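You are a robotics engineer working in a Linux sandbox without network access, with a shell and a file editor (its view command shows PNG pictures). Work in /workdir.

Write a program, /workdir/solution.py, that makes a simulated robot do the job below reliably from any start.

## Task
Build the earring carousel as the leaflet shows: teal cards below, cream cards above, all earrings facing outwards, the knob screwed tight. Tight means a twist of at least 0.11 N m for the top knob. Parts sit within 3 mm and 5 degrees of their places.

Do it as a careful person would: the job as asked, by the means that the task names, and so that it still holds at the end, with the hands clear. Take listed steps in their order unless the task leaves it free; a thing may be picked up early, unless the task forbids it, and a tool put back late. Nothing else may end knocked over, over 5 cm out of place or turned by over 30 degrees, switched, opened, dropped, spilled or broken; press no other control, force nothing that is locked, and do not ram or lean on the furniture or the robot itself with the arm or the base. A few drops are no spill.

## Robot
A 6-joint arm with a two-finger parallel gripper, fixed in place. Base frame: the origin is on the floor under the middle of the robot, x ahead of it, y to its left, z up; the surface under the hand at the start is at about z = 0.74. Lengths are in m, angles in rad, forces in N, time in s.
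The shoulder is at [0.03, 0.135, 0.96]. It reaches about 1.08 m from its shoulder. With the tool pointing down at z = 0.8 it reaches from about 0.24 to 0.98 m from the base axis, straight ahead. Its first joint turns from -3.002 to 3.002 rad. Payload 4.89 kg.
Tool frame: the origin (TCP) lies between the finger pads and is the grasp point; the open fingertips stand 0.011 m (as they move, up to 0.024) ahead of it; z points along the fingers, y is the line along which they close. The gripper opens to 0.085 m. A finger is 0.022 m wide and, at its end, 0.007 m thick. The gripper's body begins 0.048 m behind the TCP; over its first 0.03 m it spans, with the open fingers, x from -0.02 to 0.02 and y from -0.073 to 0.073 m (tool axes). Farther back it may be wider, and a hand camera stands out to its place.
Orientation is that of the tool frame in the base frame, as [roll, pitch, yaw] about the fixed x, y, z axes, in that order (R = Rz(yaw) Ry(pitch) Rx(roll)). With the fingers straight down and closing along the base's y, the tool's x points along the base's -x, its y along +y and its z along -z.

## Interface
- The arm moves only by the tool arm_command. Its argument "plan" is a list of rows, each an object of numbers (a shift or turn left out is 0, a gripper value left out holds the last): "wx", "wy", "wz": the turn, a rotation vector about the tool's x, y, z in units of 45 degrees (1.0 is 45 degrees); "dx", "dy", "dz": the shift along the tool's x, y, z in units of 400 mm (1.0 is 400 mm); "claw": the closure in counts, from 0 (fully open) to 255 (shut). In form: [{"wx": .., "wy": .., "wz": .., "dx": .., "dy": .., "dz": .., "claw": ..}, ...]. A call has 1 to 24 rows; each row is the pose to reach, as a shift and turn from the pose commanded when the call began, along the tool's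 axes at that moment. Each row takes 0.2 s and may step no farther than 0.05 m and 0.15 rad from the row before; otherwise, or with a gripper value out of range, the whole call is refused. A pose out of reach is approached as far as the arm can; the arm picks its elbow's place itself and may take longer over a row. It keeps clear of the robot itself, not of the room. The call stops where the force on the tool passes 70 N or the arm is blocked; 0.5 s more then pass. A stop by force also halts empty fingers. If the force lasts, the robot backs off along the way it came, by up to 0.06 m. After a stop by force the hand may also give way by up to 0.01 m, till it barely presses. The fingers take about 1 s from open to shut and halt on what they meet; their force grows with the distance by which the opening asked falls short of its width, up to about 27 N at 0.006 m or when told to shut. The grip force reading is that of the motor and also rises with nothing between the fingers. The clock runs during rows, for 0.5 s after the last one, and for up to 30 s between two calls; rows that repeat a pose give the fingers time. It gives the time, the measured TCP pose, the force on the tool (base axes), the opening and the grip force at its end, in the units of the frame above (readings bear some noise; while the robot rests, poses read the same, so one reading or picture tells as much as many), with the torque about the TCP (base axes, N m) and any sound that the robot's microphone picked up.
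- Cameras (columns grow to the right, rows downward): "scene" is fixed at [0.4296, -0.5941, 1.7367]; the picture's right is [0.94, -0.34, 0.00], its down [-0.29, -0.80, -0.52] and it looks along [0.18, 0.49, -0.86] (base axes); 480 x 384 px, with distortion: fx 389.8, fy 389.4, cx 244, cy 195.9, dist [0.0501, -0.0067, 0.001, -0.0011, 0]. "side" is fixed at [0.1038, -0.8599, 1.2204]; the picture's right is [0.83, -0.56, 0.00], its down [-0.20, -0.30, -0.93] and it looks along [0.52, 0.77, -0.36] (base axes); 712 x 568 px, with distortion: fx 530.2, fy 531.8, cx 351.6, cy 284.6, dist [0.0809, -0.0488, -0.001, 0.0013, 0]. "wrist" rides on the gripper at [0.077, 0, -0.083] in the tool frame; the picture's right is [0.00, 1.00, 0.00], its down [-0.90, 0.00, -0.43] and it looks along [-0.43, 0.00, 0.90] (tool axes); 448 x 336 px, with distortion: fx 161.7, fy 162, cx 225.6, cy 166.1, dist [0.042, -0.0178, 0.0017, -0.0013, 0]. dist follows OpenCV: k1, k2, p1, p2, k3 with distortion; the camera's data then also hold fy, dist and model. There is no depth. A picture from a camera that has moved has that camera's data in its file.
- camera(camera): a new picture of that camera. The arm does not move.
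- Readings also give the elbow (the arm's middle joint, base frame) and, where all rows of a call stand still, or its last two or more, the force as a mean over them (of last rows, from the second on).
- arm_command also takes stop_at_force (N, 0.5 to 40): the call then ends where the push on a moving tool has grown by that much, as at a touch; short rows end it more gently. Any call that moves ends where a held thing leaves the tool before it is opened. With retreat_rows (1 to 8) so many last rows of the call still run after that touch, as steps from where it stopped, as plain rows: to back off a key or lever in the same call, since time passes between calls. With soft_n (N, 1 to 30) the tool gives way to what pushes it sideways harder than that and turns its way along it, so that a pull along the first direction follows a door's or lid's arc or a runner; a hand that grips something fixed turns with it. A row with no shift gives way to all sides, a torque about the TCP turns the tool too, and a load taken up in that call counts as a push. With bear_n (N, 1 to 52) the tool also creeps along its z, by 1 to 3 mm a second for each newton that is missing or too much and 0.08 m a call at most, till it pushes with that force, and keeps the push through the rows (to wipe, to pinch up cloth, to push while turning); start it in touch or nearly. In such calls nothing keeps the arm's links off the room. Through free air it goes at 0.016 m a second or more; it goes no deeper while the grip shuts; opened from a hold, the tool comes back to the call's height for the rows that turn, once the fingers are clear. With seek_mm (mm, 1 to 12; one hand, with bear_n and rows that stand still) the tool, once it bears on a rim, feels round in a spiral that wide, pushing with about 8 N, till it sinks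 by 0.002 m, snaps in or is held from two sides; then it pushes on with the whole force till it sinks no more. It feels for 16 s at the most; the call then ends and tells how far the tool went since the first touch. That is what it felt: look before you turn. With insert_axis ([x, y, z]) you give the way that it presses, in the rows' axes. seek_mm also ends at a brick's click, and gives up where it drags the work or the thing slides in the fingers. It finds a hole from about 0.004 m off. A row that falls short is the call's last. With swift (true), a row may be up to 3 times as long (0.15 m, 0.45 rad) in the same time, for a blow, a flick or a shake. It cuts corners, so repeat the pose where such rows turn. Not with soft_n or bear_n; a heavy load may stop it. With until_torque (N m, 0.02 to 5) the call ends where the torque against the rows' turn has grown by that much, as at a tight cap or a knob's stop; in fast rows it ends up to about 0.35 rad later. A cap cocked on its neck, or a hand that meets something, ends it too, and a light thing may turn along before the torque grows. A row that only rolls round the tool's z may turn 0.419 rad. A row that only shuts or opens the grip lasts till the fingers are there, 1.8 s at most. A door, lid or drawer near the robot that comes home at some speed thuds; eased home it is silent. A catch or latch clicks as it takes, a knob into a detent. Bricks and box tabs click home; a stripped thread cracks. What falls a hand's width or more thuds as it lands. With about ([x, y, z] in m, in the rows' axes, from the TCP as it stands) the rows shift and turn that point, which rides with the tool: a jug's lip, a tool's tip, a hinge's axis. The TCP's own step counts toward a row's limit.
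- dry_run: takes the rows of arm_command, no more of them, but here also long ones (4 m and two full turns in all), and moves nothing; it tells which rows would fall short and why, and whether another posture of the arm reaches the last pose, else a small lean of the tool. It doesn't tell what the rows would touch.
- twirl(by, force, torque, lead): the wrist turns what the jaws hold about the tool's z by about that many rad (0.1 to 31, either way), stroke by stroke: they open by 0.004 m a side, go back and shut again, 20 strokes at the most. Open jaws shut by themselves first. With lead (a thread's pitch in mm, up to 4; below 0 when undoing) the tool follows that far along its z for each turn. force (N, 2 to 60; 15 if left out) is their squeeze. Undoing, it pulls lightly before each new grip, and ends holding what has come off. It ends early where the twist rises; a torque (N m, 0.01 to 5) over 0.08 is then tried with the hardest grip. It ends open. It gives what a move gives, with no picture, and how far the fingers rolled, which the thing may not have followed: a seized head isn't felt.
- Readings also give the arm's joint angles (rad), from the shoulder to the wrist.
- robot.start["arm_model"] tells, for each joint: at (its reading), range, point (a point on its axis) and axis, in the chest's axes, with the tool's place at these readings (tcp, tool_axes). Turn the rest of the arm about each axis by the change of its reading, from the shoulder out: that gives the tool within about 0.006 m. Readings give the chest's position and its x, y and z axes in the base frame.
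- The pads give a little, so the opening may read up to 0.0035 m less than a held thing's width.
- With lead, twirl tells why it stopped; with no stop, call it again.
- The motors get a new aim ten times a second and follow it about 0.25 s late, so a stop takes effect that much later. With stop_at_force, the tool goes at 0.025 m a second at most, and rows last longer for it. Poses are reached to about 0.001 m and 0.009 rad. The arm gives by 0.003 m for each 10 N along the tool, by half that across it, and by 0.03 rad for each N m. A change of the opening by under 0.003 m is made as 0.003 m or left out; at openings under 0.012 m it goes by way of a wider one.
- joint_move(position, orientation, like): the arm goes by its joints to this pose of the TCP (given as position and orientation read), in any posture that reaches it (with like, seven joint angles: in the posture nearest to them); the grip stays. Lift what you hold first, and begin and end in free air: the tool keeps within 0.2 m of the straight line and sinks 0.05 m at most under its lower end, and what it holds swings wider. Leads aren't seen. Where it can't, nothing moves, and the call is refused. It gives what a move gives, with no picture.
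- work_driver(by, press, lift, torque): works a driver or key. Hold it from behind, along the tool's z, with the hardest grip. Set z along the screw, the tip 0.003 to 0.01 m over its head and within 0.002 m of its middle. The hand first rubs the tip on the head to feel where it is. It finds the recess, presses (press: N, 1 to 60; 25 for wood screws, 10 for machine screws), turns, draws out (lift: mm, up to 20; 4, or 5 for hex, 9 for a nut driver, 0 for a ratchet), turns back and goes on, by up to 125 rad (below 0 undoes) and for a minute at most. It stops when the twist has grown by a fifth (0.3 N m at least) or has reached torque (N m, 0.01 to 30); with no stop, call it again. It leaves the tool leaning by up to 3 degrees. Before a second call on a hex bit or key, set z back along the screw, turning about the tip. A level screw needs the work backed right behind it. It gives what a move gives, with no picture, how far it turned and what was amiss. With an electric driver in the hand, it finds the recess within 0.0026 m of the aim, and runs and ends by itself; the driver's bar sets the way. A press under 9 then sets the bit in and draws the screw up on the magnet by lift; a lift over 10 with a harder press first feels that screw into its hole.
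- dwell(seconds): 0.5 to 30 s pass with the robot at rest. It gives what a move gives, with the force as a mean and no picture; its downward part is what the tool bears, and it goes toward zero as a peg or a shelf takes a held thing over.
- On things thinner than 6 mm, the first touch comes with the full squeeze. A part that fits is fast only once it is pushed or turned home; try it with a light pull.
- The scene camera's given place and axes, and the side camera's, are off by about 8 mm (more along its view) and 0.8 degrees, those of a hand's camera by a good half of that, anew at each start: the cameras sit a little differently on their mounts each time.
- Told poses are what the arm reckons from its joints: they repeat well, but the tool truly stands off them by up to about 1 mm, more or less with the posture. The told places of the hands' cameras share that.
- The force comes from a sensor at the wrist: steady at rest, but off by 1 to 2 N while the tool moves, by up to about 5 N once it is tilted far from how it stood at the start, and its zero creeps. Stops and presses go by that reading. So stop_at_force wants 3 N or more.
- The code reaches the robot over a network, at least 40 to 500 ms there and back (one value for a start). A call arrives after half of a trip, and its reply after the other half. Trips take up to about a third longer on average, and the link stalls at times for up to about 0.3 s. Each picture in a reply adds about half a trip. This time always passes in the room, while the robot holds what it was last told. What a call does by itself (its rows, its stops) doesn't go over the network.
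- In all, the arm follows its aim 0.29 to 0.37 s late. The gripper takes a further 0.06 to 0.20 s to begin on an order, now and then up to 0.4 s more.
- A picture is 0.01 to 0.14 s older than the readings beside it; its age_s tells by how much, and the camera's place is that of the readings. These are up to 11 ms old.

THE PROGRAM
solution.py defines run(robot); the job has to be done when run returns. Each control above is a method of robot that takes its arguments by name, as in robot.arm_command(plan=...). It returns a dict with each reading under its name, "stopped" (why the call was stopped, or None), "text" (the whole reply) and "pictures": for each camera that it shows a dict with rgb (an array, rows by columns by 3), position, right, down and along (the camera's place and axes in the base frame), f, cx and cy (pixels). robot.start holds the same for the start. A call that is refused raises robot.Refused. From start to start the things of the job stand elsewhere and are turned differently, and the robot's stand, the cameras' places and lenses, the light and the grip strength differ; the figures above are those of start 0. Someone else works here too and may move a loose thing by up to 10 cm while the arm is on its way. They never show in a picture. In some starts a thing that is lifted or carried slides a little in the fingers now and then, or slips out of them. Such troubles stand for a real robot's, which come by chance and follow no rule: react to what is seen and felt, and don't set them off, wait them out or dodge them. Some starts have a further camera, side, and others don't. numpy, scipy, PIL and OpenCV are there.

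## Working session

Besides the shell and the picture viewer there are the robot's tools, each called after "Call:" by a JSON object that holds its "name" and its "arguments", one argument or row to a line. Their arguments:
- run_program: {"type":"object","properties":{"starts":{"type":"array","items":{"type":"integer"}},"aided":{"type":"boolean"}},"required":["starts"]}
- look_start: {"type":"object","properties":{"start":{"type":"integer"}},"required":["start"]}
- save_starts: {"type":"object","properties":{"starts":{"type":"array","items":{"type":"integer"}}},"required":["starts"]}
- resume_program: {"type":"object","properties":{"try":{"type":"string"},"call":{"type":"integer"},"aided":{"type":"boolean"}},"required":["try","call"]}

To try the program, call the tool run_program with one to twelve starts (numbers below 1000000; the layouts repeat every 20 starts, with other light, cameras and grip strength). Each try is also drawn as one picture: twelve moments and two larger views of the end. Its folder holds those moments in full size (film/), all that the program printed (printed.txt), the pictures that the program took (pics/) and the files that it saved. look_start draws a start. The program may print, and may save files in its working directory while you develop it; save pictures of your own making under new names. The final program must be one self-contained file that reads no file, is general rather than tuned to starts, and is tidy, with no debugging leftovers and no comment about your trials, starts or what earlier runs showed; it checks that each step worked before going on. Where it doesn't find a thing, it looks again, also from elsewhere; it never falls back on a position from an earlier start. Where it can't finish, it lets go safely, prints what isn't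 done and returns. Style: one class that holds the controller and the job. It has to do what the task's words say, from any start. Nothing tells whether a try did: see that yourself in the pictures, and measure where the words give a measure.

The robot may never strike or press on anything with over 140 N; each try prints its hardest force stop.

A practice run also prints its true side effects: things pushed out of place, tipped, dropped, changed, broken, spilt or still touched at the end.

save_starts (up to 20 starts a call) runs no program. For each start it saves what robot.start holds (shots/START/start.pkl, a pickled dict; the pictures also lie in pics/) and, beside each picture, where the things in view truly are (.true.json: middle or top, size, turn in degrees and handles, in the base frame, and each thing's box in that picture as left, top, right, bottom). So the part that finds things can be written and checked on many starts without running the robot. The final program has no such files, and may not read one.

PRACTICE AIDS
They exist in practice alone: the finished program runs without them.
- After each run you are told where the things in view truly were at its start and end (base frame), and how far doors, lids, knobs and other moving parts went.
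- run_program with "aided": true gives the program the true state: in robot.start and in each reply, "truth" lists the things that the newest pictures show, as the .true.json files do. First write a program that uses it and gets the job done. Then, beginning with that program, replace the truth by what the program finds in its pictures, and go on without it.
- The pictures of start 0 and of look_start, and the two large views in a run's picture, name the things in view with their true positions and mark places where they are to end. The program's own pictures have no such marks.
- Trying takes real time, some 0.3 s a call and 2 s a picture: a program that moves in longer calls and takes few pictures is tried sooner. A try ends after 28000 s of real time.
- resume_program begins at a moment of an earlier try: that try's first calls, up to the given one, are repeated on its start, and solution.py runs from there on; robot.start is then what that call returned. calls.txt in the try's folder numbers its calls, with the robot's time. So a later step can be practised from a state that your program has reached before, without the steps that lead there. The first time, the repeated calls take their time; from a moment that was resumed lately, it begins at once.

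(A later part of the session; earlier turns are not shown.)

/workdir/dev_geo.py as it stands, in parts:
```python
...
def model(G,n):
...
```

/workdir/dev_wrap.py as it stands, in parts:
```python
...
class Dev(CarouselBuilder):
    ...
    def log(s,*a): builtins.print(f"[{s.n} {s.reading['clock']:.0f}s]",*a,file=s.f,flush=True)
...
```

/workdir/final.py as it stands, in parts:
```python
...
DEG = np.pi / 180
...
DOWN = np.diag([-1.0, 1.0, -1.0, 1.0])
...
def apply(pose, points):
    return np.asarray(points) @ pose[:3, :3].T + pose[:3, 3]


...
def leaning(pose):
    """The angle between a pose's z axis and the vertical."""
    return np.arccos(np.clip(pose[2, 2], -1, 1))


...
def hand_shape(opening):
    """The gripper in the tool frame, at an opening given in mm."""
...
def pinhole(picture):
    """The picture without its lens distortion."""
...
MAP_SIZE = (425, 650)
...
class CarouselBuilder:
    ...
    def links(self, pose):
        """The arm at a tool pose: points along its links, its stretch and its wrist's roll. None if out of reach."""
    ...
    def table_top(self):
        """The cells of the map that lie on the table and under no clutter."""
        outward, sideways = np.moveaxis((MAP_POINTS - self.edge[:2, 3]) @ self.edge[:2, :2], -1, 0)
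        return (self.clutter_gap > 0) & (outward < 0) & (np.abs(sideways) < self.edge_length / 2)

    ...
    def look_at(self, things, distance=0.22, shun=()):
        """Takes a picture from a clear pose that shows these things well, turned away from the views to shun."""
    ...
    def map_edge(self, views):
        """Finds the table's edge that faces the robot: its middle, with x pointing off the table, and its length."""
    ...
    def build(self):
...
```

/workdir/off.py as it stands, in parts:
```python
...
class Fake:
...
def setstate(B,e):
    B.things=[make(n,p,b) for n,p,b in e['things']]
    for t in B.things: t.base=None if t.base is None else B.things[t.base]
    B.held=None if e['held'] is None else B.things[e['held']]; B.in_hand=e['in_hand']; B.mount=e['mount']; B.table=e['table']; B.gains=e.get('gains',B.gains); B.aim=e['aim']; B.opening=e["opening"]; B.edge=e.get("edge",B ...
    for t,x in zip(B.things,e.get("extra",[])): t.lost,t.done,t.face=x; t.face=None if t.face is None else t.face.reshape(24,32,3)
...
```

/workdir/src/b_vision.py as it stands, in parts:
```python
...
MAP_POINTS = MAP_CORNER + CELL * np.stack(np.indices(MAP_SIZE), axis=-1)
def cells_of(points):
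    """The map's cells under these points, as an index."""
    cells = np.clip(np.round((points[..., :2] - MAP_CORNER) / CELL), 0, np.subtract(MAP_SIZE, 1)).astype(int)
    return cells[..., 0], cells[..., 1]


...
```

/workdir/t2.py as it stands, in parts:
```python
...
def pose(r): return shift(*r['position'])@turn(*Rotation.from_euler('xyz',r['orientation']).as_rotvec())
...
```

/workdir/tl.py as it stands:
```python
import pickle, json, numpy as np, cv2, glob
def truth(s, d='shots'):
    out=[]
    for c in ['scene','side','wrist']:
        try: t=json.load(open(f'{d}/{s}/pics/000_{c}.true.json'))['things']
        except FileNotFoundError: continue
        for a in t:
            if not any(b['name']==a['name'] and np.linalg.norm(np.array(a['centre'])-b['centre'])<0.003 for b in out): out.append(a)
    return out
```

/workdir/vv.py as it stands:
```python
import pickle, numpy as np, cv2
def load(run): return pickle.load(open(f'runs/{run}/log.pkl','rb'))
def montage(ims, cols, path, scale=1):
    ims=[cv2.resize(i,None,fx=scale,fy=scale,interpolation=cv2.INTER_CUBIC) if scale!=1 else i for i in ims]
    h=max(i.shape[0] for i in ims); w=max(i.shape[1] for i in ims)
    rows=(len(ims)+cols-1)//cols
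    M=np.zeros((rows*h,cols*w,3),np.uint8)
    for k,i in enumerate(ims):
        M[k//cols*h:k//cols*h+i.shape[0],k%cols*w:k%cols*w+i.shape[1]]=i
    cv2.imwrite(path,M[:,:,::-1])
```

```bash
cd /workdir; cat src/a_geom.py
```

```text
"""Builds the earring carousel: ring, large tier, teal cards, spacer, small tier, knob, cream cards.

Every part is a set of convex prisms. The same models serve to measure the parts in the hand camera's
pictures, to plan grips and paths that touch nothing, and to check each step. Poses are 4 x 4 matrices.
A part's origin is the middle of its underside, and a card's earrings face along its x axis.
"""
from functools import lru_cache, partial
from itertools import product, takewhile
from types import SimpleNamespace

import cv2
import numpy as np
from scipy import ndimage, sparse
from scipy.spatial import ConvexHull, cKDTree
from scipy.spatial.distance import cdist
from scipy.spatial.transform import Rotation

MM = 0.001
DEG = np.pi / 180
QUARTER = np.pi / 2
DOWN = np.diag([-1.0, 1.0, -1.0, 1.0])


# ------------------------------------------------------------------------------------------------ poses

def shift(x=0.0, y=0.0, z=0.0):
    pose = np.eye(4)
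    pose[:3, 3] = x, y, z
    return pose


def turn(x=0.0, y=0.0, z=0.0):
    """The pose that turns by this rotation vector."""
    pose = np.eye(4)
    pose[:3, :3] = cv2.Rodrigues(np.array([x, y, z], float))[0]
    return pose


def nudge(step):
    """The pose for a six-vector of shift and rotation vector."""
    return shift(*step[:3]) @ turn(*step[3:])


def inverse(pose):
    return np.linalg.inv(pose)


def step_between(a, b):
    """The six-vector that leads from pose a to pose b, along a's axes."""
    delta = inverse(a) @ b
    return np.r_[delta[:3, 3], Rotation.from_matrix(delta[:3, :3]).as_rotvec()]


def between(a, b, stride, angle):
    """Even steps from pose a to pose b, none longer than this stride or angle."""
    step = step_between(a, b)
    count = int(max(np.linalg.norm(step[:3]) / stride, np.linalg.norm(step[3:]) / angle)) + 1
    return [a @ nudge(step * k / count) for k in range(1, count + 1)]


def separation(a, b):
    """How far two poses differ, a radian counting as 50 mm."""
    return np.linalg.norm(step_between(a, b) * np.repeat([1, 50 * MM], 3))


def nearest_on(path, pose):
    """The pose on a path, or just beyond it, that comes nearest to a pose."""
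    a, b = min(zip(path, path[1:]), key=lambda ends: separation(ends[0], pose) + separation(ends[1], pose))
    return min((a @ nudge(share * step_between(a, b)) for share in np.linspace(-1, 2, 151)),
               key=lambda option: separation(option, pose))


def apply(pose, points):
    return np.asarray(points) @ pose[:3, :3].T + pose[:3, 3]


def unit(vectors):
    return vectors / (np.linalg.norm(vectors, axis=-1, keepdims=True) + 1e-12)


def wrap(angle, period=2 * np.pi):
    return (angle + period / 2) % period - period / 2


def heading(pose):
    return np.arctan2(pose[1, 0], pose[0, 0])


def apart(a, b, axes=2):
    """The level distance between two poses, or with three axes the whole distance."""
    return np.linalg.norm(a[:axes, 3] - b[:axes, 3])


def leaning(pose):
    """The angle between a pose's z axis and the vertical."""
    return np.arccos(np.clip(pose[2, 2], -1, 1))


def centred(pose):
    """A part's pose in the tool frame once the pads have brought its axis midway between them."""
    upright = turn(*np.cross(pose[:3, 2], unit(pose[:3, 2] * [1, 0, 1])))
    return shift(*pose[:3, 3] * [1, 0, 1]) @ upright @ shift(*-pose[:3, 3]) @ pose


def hand_at(point, yaw, tilt=0.0):
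    """The tool at a point, fingers down. Yaw 0 has the camera towards -x; a positive tilt lowers the camera."""
    return shift(*point) @ turn(z=yaw) @ turn(y=-tilt) @ DOWN


# ------------------------------------------------------------------------------------------------ shapes, sizes in mm

def prism(outline, bottom, top):
    """Corners of an upright prism: first those of the bottom face, then those of the top face."""
    outline = np.asarray(outline, float)
    return np.vstack([np.c_[outline, np.full(len(outline), z)] for z in (bottom, top)]) * MM


def cylinder(radius, bottom, top):
    angles = np.linspace(0, 2 * np.pi, 64 if radius > 50 else 24, endpoint=False)
    return prism(radius * np.c_[np.cos(angles), np.sin(angles)], bottom, top)


def block(x0, x1, y0, y1, bottom, top):
    return prism([(x0, y0), (x1, y0), (x1, y1), (x0, y1)], bottom, top)


def skin(corners, gap):
    """Points on a prism's surface, about gap apart."""
    def between(a, b):
        count = int(np.linalg.norm(b - a, axis=1).max() / gap) + 2
        return (a + np.linspace(0, 1, count)[:, None, None] * (b - a)).reshape(-1, 3)

    low, high = (between(face, np.roll(face, 1, axis=0)) for face in np.split(corners, 2))
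    points = np.vstack([corners, low, high, between(low, high),
                        between(low, low.mean(axis=0)), between(high, high.mean(axis=0))])
    return points[np.unique(np.round(points / gap), axis=0, return_index=True)[1]]


def solid(corners, material=None, gap=4 * MM):
    """A convex prism. Its outline is looked for in pictures only if it has a material."""
    centre = corners.mean(axis=0)
    return SimpleNamespace(corners=corners, material=material, skin=skin(corners, gap), centre=centre,
                           radius=np.linalg.norm(corners - centre, axis=1).max(),
                           planes=np.unique(ConvexHull(corners).equations.round(6), axis=0))


def shape(solids, rims=(), **sizes):
    """A rigid model: its solids, and as (corners, kind) the rims of holes, slots and bright patches on their tops."""
    points = np.vstack([part.skin for part in solids])
    centre = (points.min(axis=0) + points.max(axis=0)) / 2
    return SimpleNamespace(solids=solids, rims=list(rims), skin=points, centre=centre,
                           extent=np.linalg.norm(points - centre, axis=1).max(), **sizes)


def tier_shape(radius, orbit, height):
    quarters = [turn(z=k * QUARTER) for k in range(4)]
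    pockets = [solid(apply(q, block(orbit - 6, orbit + 6, -30, 30, 6, 21)), "walnut") for q in quarters]
    holes = [apply(q, block(orbit - 2.8, orbit + 2.8, -27.1, 27.1, 21, 21)) for q in quarters]
    holes.append(cylinder(5.5, height, height))
    return shape([solid(cylinder(radius, 0, 6), "walnut"), solid(cylinder(16, 6, height), "walnut")] + pockets,
                 [(hole, "hollow") for hole in holes], radius=radius * MM, height=height * MM, width=32.8 * MM,
                 hold=(height - 25) * MM, waist=(height - 13) * MM, sag=20 * MM,
                 seats=[q @ shift(orbit * MM, 0, 6 * MM) for q in quarters])


def rack_shape():
    places = [68 * k for k in range(-2, 3)]
    return shape([solid(block(-25, 25, -170, 170, 0, 7.5), "oak")]
                 + [solid(block(-6, 6, y - 30, y + 30, 8, 23)) for y in places],
                 radius=25 * MM, height=23 * MM, seats=[shift(0, y * MM, 8 * MM) for y in places])


def card_shape(colour):
    return shape([solid(block(-1, 1, -26, 26, 0, 68), colour)], radius=26 * MM, height=68 * MM, width=2 * MM,
                 hold=54 * MM, sag=9 * MM)


def round_shape(radius, height, material, hold, bore=None):
    """A cylinder. Its ends are bevelled, so its outline is that of a slightly shorter one."""
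    rims = [(cylinder(bore, height, height), "hollow")] if bore else []
    if material == "brass":
        rims.append((cylinder(radius - 0.4, height - 0.2, height - 0.2), "brass top"))
    return shape([solid(cylinder(radius, 0.8, height - 0.8), material)], rims,
                 radius=radius * MM, height=height * MM, width=(2 * radius + 0.8) * MM, hold=hold * MM,
                 waist=height / 2 * MM, sag=min(height - hold - 2, 20) * MM)


SHAPES = {
    "foot": shape([solid(cylinder(69.2, 0, 15.5), "black"), solid(cylinder(5, 16, 191)), solid(cylinder(3, 191, 203))],
                  radius=70 * MM, height=203 * MM),
    "ring": round_shape(16, 10, "brass", hold=2, bore=5.5),
    "large tier": tier_shape(75, 58, 40),
    "spacer": round_shape(10.8, 55, "walnut", hold=30, bore=5.5),
    "small tier": tier_shape(58, 40, 70),
    "knob": round_shape(12.4, 18, "brass", hold=4),
    "rack": rack_shape(),
    "teal card": card_shape("teal"),
    "cream card": card_shape("cream"),
    "other card": card_shape(None),
    "table edge": shape([solid(block(-60, 0, -600, 600, -0.1, 0), "table")]),
}
SEAT_HEIGHT = {"ring": 16 * MM, "large tier": 26 * MM, "spacer": 66 * MM, "small tier": 121 * MM, "knob": 192 * MM}
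STUD_LENGTH = 12 * MM
SLOT_DEPTH = 15 * MM
FULL_OPENING = 85 * MM


def make(name, pose, base=None):
    """A thing in the world. Its base is the rack, tier or foot that it sits in or on, or None if it is loose."""
    return SimpleNamespace(name=name, model=SHAPES[name], pose=pose, base=base, lost=False, done=False, face=None)


def middle(thing):
    return apply(thing.pose, thing.model.centre)


def resting(model, rotation, point):
    """The pose in which a model, so turned, rests on a level top with its middle over a point of that top."""
    pose = rotation @ shift(*-model.centre)
    return shift(*point) @ shift(z=-apply(pose, model.skin)[:, 2].min()) @ pose


def turned_over(model):
    """The half turns about a model's middle: none, and about its x, y and z."""
    return [shift(*model.centre) @ turn(*np.pi * axis) @ shift(*-model.centre) for axis in np.eye(4, 3, -1)]


def overlap(a, b):
    """Whether the middle of either of two upright things lies over the other's base, or nearly."""
    def outside(inner, outer):
        planes = outer.model.solids[0].planes
        return (planes[np.abs(planes[:, 2]) < 0.5] @ inverse(outer.pose) @ inner.pose[:, 3]).max()

    return min(outside(a, b), outside(b, a)) < 10 * MM


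def fingertip(opening):
    """How far the fingertips stand ahead of the TCP: they swing forward as they close."""
    return np.sqrt((57.5 * MM) ** 2 - (opening / 2 - 5.5 * MM) ** 2) - 33 * MM


@lru_cache(maxsize=None)
def hand_shape(opening):
    """The gripper in the tool frame, at an opening given in mm."""
    def across(outline, half_width):
        return prism(outline, -half_width, half_width)[:, [2, 0, 1]]

    def lengthwise(outline, half_width):
        return prism(outline, -half_width, half_width)[:, [0, 2, 1]]

    half, tip = opening / 2, fingertip(opening * MM) / MM
    knuckle = np.array([62 + 7 * (opening / 85) ** 0.5 + 1, -62 - 28 * opening / 85])
    pads, backs, links = [], [], []
    for side in (np.array([1, 1]), np.array([-1, 1])):
        pad = [(half, tip), (half + 7, tip), (half + 7, tip - 37.5), (half, tip - 37.5)]
        back = [(half + 7, tip - 6), (half + 14, tip - 7), (half + 14, tip - 40), (half + 7, tip - 40)]
        link = [(half + 1, tip - 38), (half + 30, tip - 42), knuckle + (5 * opening / 85, 4),
                knuckle - (6, 6), (30, -92), (7, -80)]
        pads.append(solid(across(np.array(pad) * side, 11), "black"))
        backs.append(solid(across(np.array(back) * side, 8)))
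        links.append(solid(across(np.array(link) * side, 18), gap=8 * MM))
    palm = solid(across([(-20, -48), (20, -48), (43, -83), (38, -105), (-38, -105), (-43, -83)], 18), gap=8 * MM)
    rear = [solid(corners, gap=8 * MM) for corners in (
        cylinder(39, -190, -104),
        block(-56, -30, -17, 17, -123, -85),
        lengthwise([(77, -118), (100, -107), (90, -84), (63, -97)], 14),
        lengthwise([(36, -130), (72, -114), (68, -104), (36, -119)], 6))]
    return shape(pads + backs + links + [palm], fingers=np.vstack([s.skin for s in pads + backs]),
                 body=np.vstack([s.skin for s in links + [palm] + rear]))
```

```bash
cd /workdir; cat off.py; echo ------; cat t19.py; echo ------; cat mk.sh; echo -----; cat dev_wrap.py; ls runs | tr '\n' ' '; du -sh runs; df -h /workdir
```

```text
import glob,pickle,time,sys
for f in sorted(glob.glob('src/*.py')): exec(compile(open(f).read() if f<'src/c' else '',f,'exec'))
exec(compile(''.join(open(f).read() for f in sorted(glob.glob('src/[c-y]_*.py'))),'cls','exec'))
from vv import montage
from tl import truth
np.set_printoptions(precision=2,suppress=True,linewidth=170)
class Fake:
    def __init__(s,start): s.start=pickle.load(open(f'shots/{start%20}/start.pkl','rb'))
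    def camera(s,camera): return {'pictures':{'wrist':s.pic}}
def replay(B,e):
    B.robot.pic=e['pic']; B.tool=lambda:e['tool']; B.reading=dict(B.reading,width=e.get('width',0.085)); v=B.snap(); v.tag=e['tag']; v.e=e; return v
def draw(B,v,things=None,scale=3):
    im=cv2.resize(np.clip(v.rgb,0,255).astype(np.uint8),None,fx=scale,fy=scale,interpolation=cv2.INTER_CUBIC)
    for t in things or B.things:
        pose=inverse(B.camera(v))@t.pose
        for pts,n,mat in visible_edges(v,t.model,pose,B.in_the_way(v,t)):
            px=project(v,apply(pose,pts)); miss,found=find_edges(v,px,n,mat,2)
            for p,m,f in zip(px,miss,found):
                cv2.circle(im,tuple(np.round((p+.5)*scale-.5).astype(int).tolist()),1,(0,255,0) if f and abs(m)<.9 else (255,0,0),-1)
    return im
TN={'foot':'carousel foot','ring':'bearing ring','spacer':'spacer tube','knob':'top knob','rack':'card rack','teal card':'earring card','cream card':'earring card','other card':'earring card'}
def err(name,pose,T):
    c=apply(pose,[0,0,SHAPES[name].height/2]); m=[t for t in T if t['name']==TN.get(name,name)]
    if not m: return None
    t=min(m,key=lambda t:np.linalg.norm(np.array(t['centre'])-c))
    e=np.r_[(c-t['centre'])*1e3, wrap(heading(pose)-t['yaw']*DEG,QUARTER)/DEG if ('tier' in name or 'card' in name or name=='rack') else 0]
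    return e.round(1)
def new(name,pose=None): return SimpleNamespace(name=name,model=SHAPES[name],pose=np.eye(4) if pose is None else pose)
def restore(run,k=None):
    L=pickle.load(open(f'runs/{run}/log.pkl','rb')); B=CarouselBuilder(Fake(int(run.split('start')[1])))
    B.L=L
    P=[p for f in sorted(glob.glob(f'runs/{run}/pic[0-9].pkl')) for p in pickle.load(open(f,'rb'))]
    for v,p in zip(L['views'],P): v['pic']=p
    if L['maps']: B.free_table,B.clutter_gap,B.clutter_top=L["maps"]
    setstate(B,L["end"] if k is None else L["views"][k]); e=B.edge; L["maps"] and B.map_edge([]); B.edge=e if "edge" in L["end"] else B.edge; return B
def setstate(B,e):
    B.things=[make(n,p,b) for n,p,b in e['things']]
    for t in B.things: t.base=None if t.base is None else B.things[t.base]
    B.held=None if e['held'] is None else B.things[e['held']]; B.in_hand=e['in_hand']; B.mount=e['mount']; B.table=e['table']; B.gains=e.get('gains',B.gains); B.aim=e['aim']; B.opening=e["opening"]; B.edge=e.get("edge",B.edge)
    for t,x in zip(B.things,e.get("extra",[])): t.lost,t.done,t.face=x; t.face=None if t.face is None else t.face.reshape(24,32,3)
def view(B,k): return replay(B,B.L['views'][k])
------
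exec(open('off.py').read())
B=restore('038_start1'); setstate(B,B.L['views'][-1]); t=B.named('small tier'); t.pose=B.L['end']['things'][[x[0] for x in B.L['end']['things']].index('small tier')][1]; t.lost=False
print(middle(t), B.named('foot').pose[:3,3], t.pose[:3,2])
t0=time.time(); S=B.strokes(t); print(time.time()-t0)
for c,f in S[:12]: print(round(c,2),round(heading(f)/DEG),(f[:3,3]-[0,0,B.table])*1e3)
B.travel=lambda p,o:print('travel',p[:3,3]*1e3,leaning(p@DOWN)/DEG)
def glide(p,*a,**k): print('glide',p[:3,3]*1e3); B.aim=p
B.glide=glide
t0=time.time(); print(B.poke(t),time.time()-t0, B.poked and heading(B.poked[-1])/DEG)
------
cat src/*.py > final.py; python3 mkexp.py "$@"; python3 -m py_compile solution.py; python3 -m pyflakes final.py 2>/dev/null
-----


# ---- development wrapper
import pickle, time, traceback, builtins
TN={'foot':'carousel foot','ring':'bearing ring','spacer':'spacer tube','knob':'top knob','rack':'card rack','teal card':'earring card','cream card':'earring card','other card':'earring card'}
np.set_printoptions(precision=1,suppress=True,linewidth=200)
class Dev(CarouselBuilder):
    def __init__(s,robot):
        s.st=None; s.skip=0; s.rng=np.random.default_rng(int(abs(robot.start['position'][0])*1e4)+EXP.get('seed',0)); s.cut=None; s.dropped={}
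        if EXP.get('states'):
            s.st=st=min(EXP['states'],key=lambda e:np.linalg.norm(np.subtract(e['at'],robot.start['position'])))
            super().__init__(SimpleNamespace(start={**st['start'],**{k:v for k,v in robot.start.items() if k not in('pictures','arm_model','chest position')}}))
            s.things=[make(n,p,b) for n,p,b in st['things']]
            for k,t in enumerate(s.things):
                t.base=None if t.base is None else s.things[t.base]; t.face=np.full((24,32,3),np.nan)
                t.done=bool(t.base) and 'tier' in t.base.name
                if "extra" in st: t.lost,t.done,t.face=st["extra"][k]; t.face=None if t.face is None else t.face.reshape(24,32,3)
            s.held=None if st['held'] is None else s.things[st['held']]; s.in_hand=st['in_hand']; s.mount=st['mount']; s.table=st['table']
            if st['resume']: s.aim=st['aim']; s.opening=st['opening']
            s.maps=st['maps']; s.free_table,s.clutter_gap,s.clutter_top=s.maps; s.map_edge([]); s.edge=st.get("edge",s.edge); s.skip=st['skip']
            v=pinhole(st['start']['pictures']['wrist']); v.usable=v.valid; s.last_view=v
        else: super().__init__(robot)
        s.views=[]; s.f=open('log.txt','w'); s.truth=robot.start.get('truth',[]); s.calls=[]; s.states=[]
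        class P:
            Refused=robot.Refused; start=robot.start
            def __getattr__(p,n):
                def call(**k):
                    if s.n>EXP.get('limit',700): raise SystemExit('call limit')
                    if n=='arm_command' and s.cut is not None:
                        cut,s.cut=s.cut,None; plan=k['plan']; j=int(cut*len(plan)); plan=(plan+plan[-1:]*2)[:min(j+3,24)]
                        plan=[dict(r,claw=round(255*(1-(s.held.model.width+0.012)/0.085))) if i>=j else r for i,r in enumerate(plan)]
                        s.log('   INJECT',s.held.name,'row',j,'of',len(k['plan'])); robot.arm_command(plan=plan); s.n+=1
                        r=dict(robot.arm_command(plan=[dict(claw=255)]*3)); r['stopped']='stopped in row 0: the held thing left the tool'
                    else: r=getattr(robot,n)(**k)
                    s.truth=r.get('truth',s.truth)
                    if n=='camera': s.pic={a:b for a,b in r['pictures'][k['camera']].items()}
                    else:
                        s.calls.append((n,{a:b for a,b in k.items() if a!='plan'},{a:b for a,b in r.items() if a not in('text','pictures','arm_model')}))
                        if n=='arm_command' and (r['stopped'] or r.get('sound')): s.log('   STOP',list(k.values())[1:],str(r['stopped'])[11:52],r['position'],r['ft_force'],r['width'],r.get('sound',''))
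                        if n not in('arm_command','twirl','dry_run'): s.log('  ',n,{a:b for a,b in k.items() if a!='plan'},{a:(b[:60] if a=='stopped' and b and n=='arm_command' else b) for a,b in r.items() if a not in('text','pictures','arm_model','truth','chest axes','chest position','elbow','joint angles','clock','orientation',"joints allow a turn about the tool's z of")})
                    s.n+=1
                    if n=='twirl': s.log('   TEXT',r['stopped'],r['fingers rolled'],r.get('sound',''),[(a['name'][:5],a['centre'],a['yaw'],a.get('tilt')) for a in s.truth if a['name'] in('top knob','small tier','large tier','carousel foot')])
                    if n not in('camera','dry_run') and 'truth' in r: s.watch(r)
                    return r
                return call
        s.n=0; s.was=None; s.robot=P()
    def log(s,*a): builtins.print(f"[{s.n} {s.reading['clock']:.0f}s]",*a,file=s.f,flush=True)
    def err(s,t,pose=None):
        pose=t.pose if pose is None else pose
        c=apply(pose,[0,0,t.model.height/2]); m=[a for a in s.truth if a['name']==TN.get(t.name,t.name)]
        if not m: return ''
        a=min(m,key=lambda a:np.linalg.norm(np.array(a['centre'])-c))
        return f"err {(c-a['centre'])*1e3} yaw {wrap(heading(pose)-a['yaw']*DEG,QUARTER)/DEG if 'tier' in t.name or 'card' in t.name else 0:.1f} tilt {a.get('tilt')}"
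    def watch(s,r):
        T=shift(*r['position'])@turn(*Rotation.from_euler('xyz',r['orientation']).as_rotvec())
        if not hasattr(s,'seen'): s.seen=[]
        for a in s.truth:
            c=np.array(a['centre']); m=[b for b in s.seen if b['name']==a['name']]; b=min(m,key=lambda b:np.linalg.norm(c-b['centre'])) if m else None
            d=np.linalg.norm(c-b['centre']) if b else 9
            if d>0.03: s.seen.append(dict(a)); continue
            turned=abs(wrap((a['yaw']-b['yaw'])*DEG))/DEG if a.get('tilt',0)<30 else 0
            if d>0.0028 or abs(a.get('tilt',0)-b.get('tilt',0))>5 or turned>2.5:
                if np.linalg.norm(c-T[:3,3])>0.075 and not any(not t.base and np.linalg.norm(middle(t)-c)<0.05 and 'card' in t.name for t in s.things): s.log('   MOVED',a['name'],b['centre'],b['yaw'],b.get('tilt'),'->',a['centre'],a['yaw'],a.get('tilt'),'tool',r['position'])
                b.update(a)
        if s.held:
            t=s.held; m=[a for a in s.truth if a['name']==TN.get(t.name,t.name)]
            if m:
                c=apply(T@s.in_hand,[0,0,t.model.height/2]); a=min(m,key=lambda a:np.linalg.norm(np.array(a['centre'])-c))
                d=np.r_[apply(inverse(T),a['centre'])*1e3,a.get('tilt',0)]
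                if s.was is None: s.was=d; s.t0=r['clock']
                elif np.abs(d-s.was)[:3].max()>1.6 or abs(d-s.was)[3]>2.5:
                    s.log('   SLIDE',t.name,'world',T[:3,:3]@(d-s.was)[:3],'tilt',s.was[3],'->',d[3],'at',a['centre'],'after',round(r['clock']-s.t0,1),'w',r['width']); s.was=d
        else: s.was=None
    def state(s): return dict(things=[(t.name,t.pose,next((k for k,o in enumerate(s.things) if o is t.base),None)) for t in s.things],held=next((k for k,o in enumerate(s.things) if o is s.held),None),in_hand=s.in_hand,mount=s.mount,table=s.table,gains=s.gains,extra=[(t.lost,t.done,t.face) for t in s.things],step=getattr(s,'step',0),edge=s.edge,aim=s.aim,opening=s.opening,n=s.n)
    def snap(s):
        v=super().snap(); v.k=len(s.views); L=[t.name for t in s.things if t.lost]; L and L!=getattr(s,'L0',0) and s.log('  LOST',L,'v',v.k); s.L0=L; s.views.append(dict(pic=s.pic,tool=v.tool,width=s.reading['width'],truth=s.truth,tag=traceback.extract_stack()[-2].name,**s.state())); return v
    def fit(s,group,views,spread,reaches,pivot=None):
        r=super().fit(group,views,spread,reaches,pivot); s.lastfit=r; s.pivot=group[0].pose if pivot is None else pivot; return r
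    def fitstr(s): return f"{s.lastfit[1]:.0f}/{s.lastfit[2]:.0f} move {step_between(s.pivot,s.lastfit[0]@s.pivot)*[1e3,1e3,1e3,57.3,57.3,57.3]}"
    def measure(s,thing,views,*a,**k):
        r=super().measure(thing,views,*a,**k); s.log('  measure',thing.name,'v',[v.k for v in views],r,s.fitstr(),s.err(thing)); return r
    def check_hold(s,view):
        h=s.in_hand; b=s.fit([s.held],[view],np.zeros(6),(2,))[1]; r=super().check_hold(view); s.log('  hold','CHANGED' if not np.allclose(h,s.in_hand) else 'kept',b,s.held.name,'v',view.k,s.fitstr(),s.err(s.held)); return r
    def rise(s,*a,**k):
        if s.held and s.was is None: s.watch(s.reading)
        return super().rise(*a,**k)
    def check_seated(s,thing):
        r=super().check_seated(thing); s.log('  seated',thing.name,s.fitstr(),s.err(thing)); return r
    def spot(s,thing,views):
        r=super().spot(thing,views); s.log('  spot',thing.name,round(r[0],2),s.err(thing,r[1])); return r
    def calibrate(s,views):
        r=super().calibrate(views); s.log('  calib',round(r,2),step_between(CAMERA_MOUNT,s.mount)*1e3,round(s.table,4)); return r
    def survey(s):
        super().survey(); s.log('found',[t.name[0] for t in s.things if 'card' in t.name]); s.maps=(s.free_table,s.clutter_gap.astype(np.float32),s.clutter_top.astype(np.float32))
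        for t in s.things[:8]: s.log('   ',t.name,s.err(t))
    def pick(s,thing,grip):
        P=thing.pose@grip; s.log('PICK',thing.name,'tilt',round(np.degrees(np.arcsin(-P[2,0]))),'gyaw',round(np.degrees(heading(grip@DOWN)),1),'roll',round(s.links(P).roll,1),'span',round(s.links(P).span,2),'gaps',s.gaps(P,thing.model.width+SPARE,s.obstacles(thing))*1e3)
        r=super().pick(thing,grip); s.log('  picked w',s.reading['width'],s.err(thing,s.tool()@s.in_hand)); return r
    def enter(s,carrier,seat,*a,**k):
        goal=carrier.pose@seat; P=s.holding_at(goal); s.log('  ENTER roll',round(s.links(P).roll,1),'gaps',s.gaps(P,s.opening_for(s.held,True),s.obstacles(s.held))*1e3,'held',s.err(s.held,s.tool()@s.in_hand))
        r=super().enter(carrier,seat,*a,**k); s.log('  entered',step_between(carrier.pose@seat,r)[:2]*1e3,'h',round(s.held_height(r)*1e3,1),'F',s.reading['ft_force']); return r
    def persist(s,name,step):
        s.step=getattr(s,'step',-1)+1
        if s.step<s.skip or s.step>=s.skip+EXP.get('steps',99) or s.step not in EXP.get('only',range(99)): return True
        s.log('STEP',s.step,name); r=super().persist(name,step)
        if not r and EXP.get('go on') and s.step:
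            for t in s.things:
                if t.lost or 'card' in t.name and not t.base: t.lost=False; t.done=True
            return True
        return r
    def hover_over(s,carrier,seat,height):
        p=EXP.get('drops',{}).get('card' if 'card' in s.held.name else s.held.name,0)
        if not s.dropped.get(s.step) and s.rng.random()<p: s.cut=s.rng.uniform(*EXP.get('when',(0,1)))
        s.dropped[s.step]=True
        return super().hover_over(carrier,seat,height)
    def pstr(s,t): return f"at {(middle(t)-[0,0,s.table])*1e3} lean {leaning(t.pose)/DEG:.0f} x_up {t.pose[2,0]:.2f} top {np.arctan2(*t.pose[1::-1,2])/DEG:.0f} base {t.base and t.base.name} {s.err(t)}"
    def search(s,thing,views):
        t=time.process_time(); r=super().search(thing,views); s.log('  search',thing.name,[v.k for v in views],round(r,2),s.pstr(thing),'cpu',round(time.process_time()-t,1)); return r
    def locate(s,thing):
        super().locate(thing); s.log('  LOCATED',thing.name,s.pstr(thing))
    def read_card(s,card):
        r=super().read_card(card); s.log('  read',r,'pattern',round(pattern(card.face),2)); return r
    def drag(s,card,poses,holds):
        r=super().drag(card,poses,holds); s.log('  DRAG',r,len(poses),s.pstr(card)); return r
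    def poke(s,card):
        b=s.pstr(card); r=super().poke(card); s.log('  POKE',r,r and (round(heading(s.poked[-1])/DEG),(s.poked[-1][:3,3]-[0,0,s.table])*1e3),'from',b[:60]); return r
    def rehearse(s,path):
        s.log('  rehearse',path[-1][:3,3]*1e3); super().rehearse(path)
    def let_go(s,pose,base):
        s.log('  let go at',round(s.held_height(pose)*1e3,1),'F',s.reading['ft_force']); super().let_go(pose,base)
def run(robot):
    B=Dev(robot); t=time.time()
    globals()['print']=lambda *a:(B.log('PRINT',*a),builtins.print(*a))
    try: exec(EXP.get('code','B.build()'),{**globals(),'B':B})
    except BaseException: B.log(traceback.format_exc()); builtins.print(traceback.format_exc()[-300:])
    B.log('real',round(time.time()-t),'cpu',round(time.process_time()),'pics',len(B.views))
    P=[v.pop('pic') for v in B.views]
    for k in range(0,len(P),60): pickle.dump(P[k:k+60],open('pic%d.pkl'%(k//60),'wb'))
    pickle.dump(dict(views=B.views,calls=B.calls,maps=getattr(B,'maps',None),end=B.state()),open('log.pkl','wb'))
002_start0 003_start0 004_start0 005_start0 007_start0 007_start11 007_start6 007_start7 008_start7 009_start1 010_start0 011_start0 011_start1 012_start0 012_start1 013_start1 013_start2 013_start3 013_start4 013_start5 013_start6 014_start5 015_start5 016_start10 016_start11 016_start12 016_start13 016_start14 016_start7 016_start8 016_start9 017_start10 018_start10 019_start10 020_start0 020_start11 020_start2 020_start4 020_start6 020_start7 020_start8 020_start9 021_start0 022_start0 023_start4 024_start4 025_start7 026_start8 027_start7 028_start7 029_start7 030_start7 031_start8 032_start11 033_start1 033_start12 033_start15 033_start16 033_start3 033_start5 034_start12 034_start15 034_start16 034_start3 035_start15 036_start16 037_start3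 038_start1 039_start5 040_start3 041_start1 042_start44 042_start47 042_start50 042_start53 042_start58 042_start59 043_start10 043_start16 043_start17 043_start18 043_start19 043_start4 043_start5 043_start7 1.2G	runs
Filesystem      Size  Used Avail Use% Mounted on
/dev/vda        252G  2.7G   79G   4% /
```

```bash
cd /workdir; cat > t20.py <<'E'
exec(open('off.py').read())
import os
out={}
for d in sorted(glob.glob('runs/0*')):
    f=d+'/log.pkl'
    if not os.path.exists(f): continue
    try: L=pickle.load(open(f,'rb'))
    except Exception as e: print(d,'bad',e); continue
    if not isinstance(L,dict) or not L.get('maps') or not L['views']: continue
    lay=int(d.split('start')[1])%20
    ks=[k for k,v in enumerate(L['views']) if 'things' in v and len(v['things'])==18 and v['tag']=='grasp']
    e=L['views'][ks[0]] if ks else L['end']
    fresh=len(e['things'])==18 and all(b is None for n,p,b in e['things'] if 'card' not in n)
    print(d,lay,ks[:1],fresh,'edge' in e,L['maps'][0].shape)
    if fresh and L['maps'][0].shape==tuple(MAP_SIZE): out[lay]=dict(run=d,state={a:b for a,b in e.items() if a not in('pic','truth')},maps=(L['maps'][0],L['maps'][1].astype(np.float32),L['maps'][2].astype(np.float32)))
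print(sorted(out))
for k,v in out.items(): pickle.dump(v,open(f'lay/{k}.pkl','wb'))
E
mkdir -p lay; python3 t20.py; du -sh lay
```

```text
runs/010_start0 0 [] True False (425, 650)
runs/011_start1 1 [] False False (425, 650)
runs/012_start1 1 [] False False (425, 650)
runs/013_start1 1 [] False False (425, 650)
runs/013_start2 2 [] False False (425, 650)
runs/013_start5 5 [] False False (425, 650)
runs/013_start6 6 [] True False (425, 650)
runs/016_start11 11 [] False False (425, 650)
runs/016_start12 12 [] False False (425, 650)
runs/016_start13 13 [] False False (425, 650)
runs/016_start14 14 [] False False (425, 650)
runs/016_start8 8 [] False False (425, 650)
runs/017_start10 10 [1] False True (425, 650)
runs/019_start10 10 [12] False True (425, 650)
runs/020_start0 0 [14] True True (425, 650)
runs/020_start11 11 [14] True True (425, 650)
runs/020_start2 2 [13] True True (425, 650)
runs/020_start4 4 [13] True True (425, 650)
runs/020_start6 6 [13] True True (425, 650)
runs/020_start8 8 [13] True True (425, 650)
runs/020_start9 9 [13] True True (425, 650)
runs/027_start7 7 [] False True (425, 650)
runs/029_start7 7 [] False True (425, 650)
runs/030_start7 7 [] False True (425, 650)
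runs/031_start8 8 [] False True (425, 650)
runs/032_start11 11 [17] False True (425, 650)
runs/033_start1 1 [13] True True (425, 650)
runs/033_start12 12 [13] True True (425, 650)
runs/033_start15 15 [13] True True (425, 650)
runs/033_start3 3 [14] True True (425, 650)
runs/034_start12 12 [0] True True (425, 650)
runs/034_start15 15 [0] True True (425, 650)
runs/036_start16 16 [] False True (425, 650)
runs/037_start3 3 [17] False True (425, 650)
runs/038_start1 1 [] False True (425, 650)
runs/039_start5 5 [9] False True (425, 650)
runs/040_start3 3 [10] False True (425, 650)
runs/041_start1 1 [13] False True (425, 650)
runs/043_start10 10 [] True True (425, 650)
runs/043_start16 16 [] True True (425, 650)
runs/043_start17 17 [] True True (425, 650)
runs/043_start18 18 [] True True (425, 650)
runs/043_start19 19 [] True True (425, 650)
runs/043_start4 4 [] True True (425, 650)
runs/043_start5 5 [] True True (425, 650)
runs/043_start7 7 [] True True (425, 650)
[0, 1, 2, 3, 4, 5, 6, 7, 8, 9, 10, 11, 12, 15, 16, 17, 18, 19]
45M	lay
```

```bash
cd /workdir; cat > t21.py <<'E'
exec(open('off.py').read())
for lay in 13,14:
    L=pickle.load(open(f'runs/016_start{lay}/log.pkl','rb'))
    ks=[k for k,v in enumerate(L['views']) if len(v['things'])==18 and v['tag']!='look_at']
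    e=L['views'][ks[0]]; print(ks[0],e['tag'],[(n,b) for n,p,b in e['things']][:8])
    pickle.dump(dict(run='016',state={a:b for a,b in e.items() if a not in('pic','truth')},maps=(L['maps'][0],L['maps'][1].astype(np.float32),L['maps'][2].astype(np.float32))),open(f'lay/{lay}.pkl','wb'))
E
python3 t21.py
cat > plan.py <<'E'
exec(open('off.py').read())
class Plan(CarouselBuilder):
    quiet=False
    def __init__(s,lay):
        super().__init__(Fake(lay)); d=pickle.load(open(f'lay/{lay}.pkl','rb')); s.lay=lay
        s.free_table,s.clutter_gap,s.clutter_top=d['maps']; setstate(s,d['state'])
        if 'edge' not in d['state']: s.map_edge([])
        v=pinhole(s.robot.start['pictures']['wrist']); v.usable=v.valid; s.last_view=v; s.reading=dict(s.reading); s.rows=0; s.notes=[]
        for t in s.things: t.face=np.full((24,32,3),np.nan); t.lost=False
        s.robot.Refused=KeyError; s.robot.twirl=lambda **k:dict(s.reading,stopped='torque asked')
    def tool(s): return s.aim if hasattr(s,'aim') else super().tool()
    def drive(s,poses,openings=None,retrace=True,**o):
        for p in poses:
            if s.links(p) is None: s.notes.append('unreach %s'%(p[:3,3].round(2)));break
        s.aim=poses[-1]; s.rows+=len(poses)
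        if openings and openings[-1] is not None: s.opening=openings[-1]
        return True
    def rehearse(s,path): pass
    def gripping(s,t): return True
    def snap(s):
        if s.held: s.held.pose=s.aim@s.in_hand
        return SimpleNamespace(**{**vars(s.last_view),'tool':s.aim,'hand':hand_shape(85)})
    def measure(s,*a,**k): return True
    def check_hold(s,v): pass
    def check_seated(s,t): return s.look_at([t],0.2+0.8*t.model.radius)
    def read_card(s,c): s.check_seated(c); return True
    def find_lost(s):
        for t in s.things: t.lost=False
    def survey(s): pass
    def pick(s,t,g):
        P=t.pose@g; s.notes.append(f"{t.name[:2]}{leaning(P@DOWN)/DEG:.0f}"); super().pick(t,g)
    def move_part(s,t,l):
        r=super().move_part(t,l); s.notes.append(f'MOVE{int(r)}'); return r
    def move_card(s,t,l):
        r=super().move_card(t,l); s.notes.append(f'MOVEC{int(r)}'); return r
    def poke(s,t):
        r=super().poke(t); s.notes.append(f'POKE{int(r)}'); return r
    def persist(s,name,step):
        try: step()
        except RuntimeError as e: s.notes.append(f'FAIL {name}: {e}'); s.held=None
        return True
if __name__=='__main__' and len(sys.argv)>1 and sys.argv[0]=='plan.py':
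  for lay in map(int,sys.argv[1:]):
    t0=time.time(); B=Plan(lay)
    import io,contextlib
    with contextlib.redirect_stdout(io.StringIO()): B.build()
    print(lay,'rows',B.rows,'t',round(time.time()-t0),' '.join(B.notes),flush=True)
E
(python3 plan.py 0 1 2 3 4 5 6 7 8 9 > p_a.txt 2>&1 &) ; python3 plan.py 10 11 12 13 14 15 16 17 18 19 > p_b.txt 2>&1; sleep 20; cat p_a.txt p_b.txt
```

```text
13 pick [('small tier', None), ('foot', None), ('large tier', None), ('rack', None), ('rack', None), ('ring', None), ('knob', None), ('spacer', None)]
13 pick [('large tier', None), ('small tier', None), ('foot', None), ('rack', None), ('rack', None), ('ring', None), ('knob', None), ('spacer', None)]
0 rows 1516 t 23 ri48 la40 te40 te40 te40 te40 sp40 sm0 kn0 cr30 cr30 cr30 cr15
1 rows 1461 t 21 ri40 la40 te40 te40 te40 te40 sp40 sm0 kn0 MOVEC0 cr15 cr30 cr30 cr30
2 rows 1452 t 20 ri48 la48 te40 te40 te40 te40 sp40 sm0 kn0 MOVEC0 cr30 cr30 cr30 cr30
3 rows 1430 t 20 ri48 la48 te40 te40 te40 te40 sp40 sm0 kn0 cr30 cr30 cr30 cr30
4 rows 1521 t 24 ri40 la48 te40 te40 te40 te40 sp40 sm0 MOVE0 MOVE0 POKE1 kn0 cr30 cr30 cr30 cr30
5 rows 1506 t 21 ri40 la48 te40 te40 te40 te40 sp40 sm0 kn0 cr30 cr30 cr30 cr30
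6 rows 1424 t 21 ri40 la40 te30 te40 te40 te40 sp40 sm0 kn0 cr30 cr30 cr30 cr30
7 rows 1673 t 32 ri48 la48 te40 te40 te40 te40 sp40 sm0 MOVE0 MOVE0 POKE1 MOVE0 MOVE0 POKE1 MOVE0 MOVE0 POKE1 MOVE0 MOVE0 POKE1 MOVE0 MOVE0 POKE1 MOVE0 MOVE0 POKE1 MOVE0 MOVE0 POKE1 MOVE0 MOVE0 POKE1 FAIL the knob: there is no clear way to take the knob cr30 cr30 cr30 cr30
8 rows 1516 t 22 ri48 la48 te40 te0 MOVEC1 te40 te40 te40 sp40 sm0 kn0 cr30 cr30 cr30 cr30
9 rows 1434 t 23 ri40 la48 te40 te40 te40 te40 sp40 sm0 MOVE0 kn0 cr30 cr30 cr30 cr30
10 rows 1472 t 21 ri40 la48 te40 te40 te40 te40 sp40 sm0 kn0 cr30 cr30 cr30 cr30
11 rows 1535 t 22 ri40 la40 te40 te40 te40 te40 sp40 sm0 kn0 cr30 cr15 cr30 cr30
12 rows 1487 t 21 ri48 la48 te40 te40 te40 te30 sp40 sm0 kn0 cr30 cr30 cr30 cr40
13 rows 1471 t 18 ri48 la48 MOVEC0 te30 MOVEC0 te48 te40 te40 sp40 sm0 kn0 cr30 cr30 cr30 cr30
14 rows 1535 t 21 ri48 la40 te30 te30 te40 te40 sp40 sm0 kn48 MOVE1 kn0 cr30 cr30 cr30 cr30
15 rows 1488 t 21 ri48 la48 te40 te40 te40 te40 sp40 sm0 kn0 cr30 cr30 cr40 cr30
16 rows 1438 t 20 ri48 la48 te40 te40 te30 te40 sp40 sm0 kn0 cr40 cr30 cr30 cr30
17 rows 1493 t 27 ri48 la48 te40 te40 te40 te40 unreach [ 0.75 -0.19  1.23] sp40 sm0 kn0 cr30 cr30 cr30 cr30
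18 rows 1488 t 22 ri48 la48 MOVEC0 te30 te40 MOVEC0 te40 te40 sp40 sm0 kn0 MOVEC0 cr15 cr30 cr30 cr30
19 rows 1459 t 23 ri40 la40 te40 te30 te40 te40 sp40 sm0 kn0 cr30 cr15 cr30 cr30
```

```bash
cd /workdir; cat > t22.py <<'E'
exec(open('plan.py').read().split("if __name__")[0])
def top(B,scale=1):
    tt=B.table_top(); im=np.zeros((*MAP_SIZE,3),np.uint8)+40; im[tt]=(200,200,200)
    c=B.clutter_gap<=0; h=np.clip((B.clutter_top-B.table)/0.34,0,1); im[c]=np.c_[255*h[c],0*h[c],255*(1-h[c])]
    r=np.linalg.norm(MAP_POINTS-B.shoulder[:2],axis=-1); im[np.abs(r-0.9)<0.002]=(0,150,0); im[np.abs(r-0.3)<0.002]=(0,150,0); im[r<0.1]=(255,255,0)
    col={'foot':(0,0,0),'ring':(220,160,0),'knob':(255,120,0),'rack':(160,120,60),'teal card':(0,160,160),'cream card':(255,255,255),'other card':(255,120,200)}
    for t in B.things: im[cells_of(apply(t.pose,t.model.skin))]=col.get(t.name,(90,50,20))
    return im[::-1,::-1].copy()
if __name__=='__main__' and sys.argv[0]=='t22.py':
    ims=[]
    for lay in range(20):
        B=Plan(lay); im=top(B); cv2.putText(im,str(lay),(5,30),0,1,(255,255,255),2); ims.append(cv2.resize(im,None,fx=.6,fy=.6,interpolation=cv2.INTER_AREA))
    cv2.imwrite('v/a.png',np.vstack([np.hstack(ims[i:i+4]) for i in range(0,20,4)])[...,::-1])
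E
python3 t22.py; grep -n "MAP_\|CELL" src/b_vision.py | head
```

```text
320:CELL = 4 * MM
321:MAP_CORNER = np.array([-0.3, -1.3])
322:MAP_SIZE = (425, 650)
323:MAP_POINTS = MAP_CORNER + CELL * np.stack(np.indices(MAP_SIZE), axis=-1)
328:    cells = np.clip(np.round((points[..., :2] - MAP_CORNER) / CELL), 0, np.subtract(MAP_SIZE, 1)).astype(int)
335:    plane = np.array([[0, CELL, MAP_CORNER[0]], [CELL, 0, MAP_CORNER[1]], [0, 0, height], [0, 0, 1]])
336:    return cv2.warpPerspective(mask.astype(np.float32), lens @ inverse(camera)[:3] @ plane, MAP_SIZE[::-1],
342:    return CELL * (ndimage.distance_transform_edt(mask) - ndimage.distance_transform_edt(~mask))
347:    cost, points = cost[::2, ::2], MAP_POINTS[::2, ::2].reshape(-1, 2)
377:    half = int(np.linalg.norm(base, axis=1).max() / CELL) + 6
```

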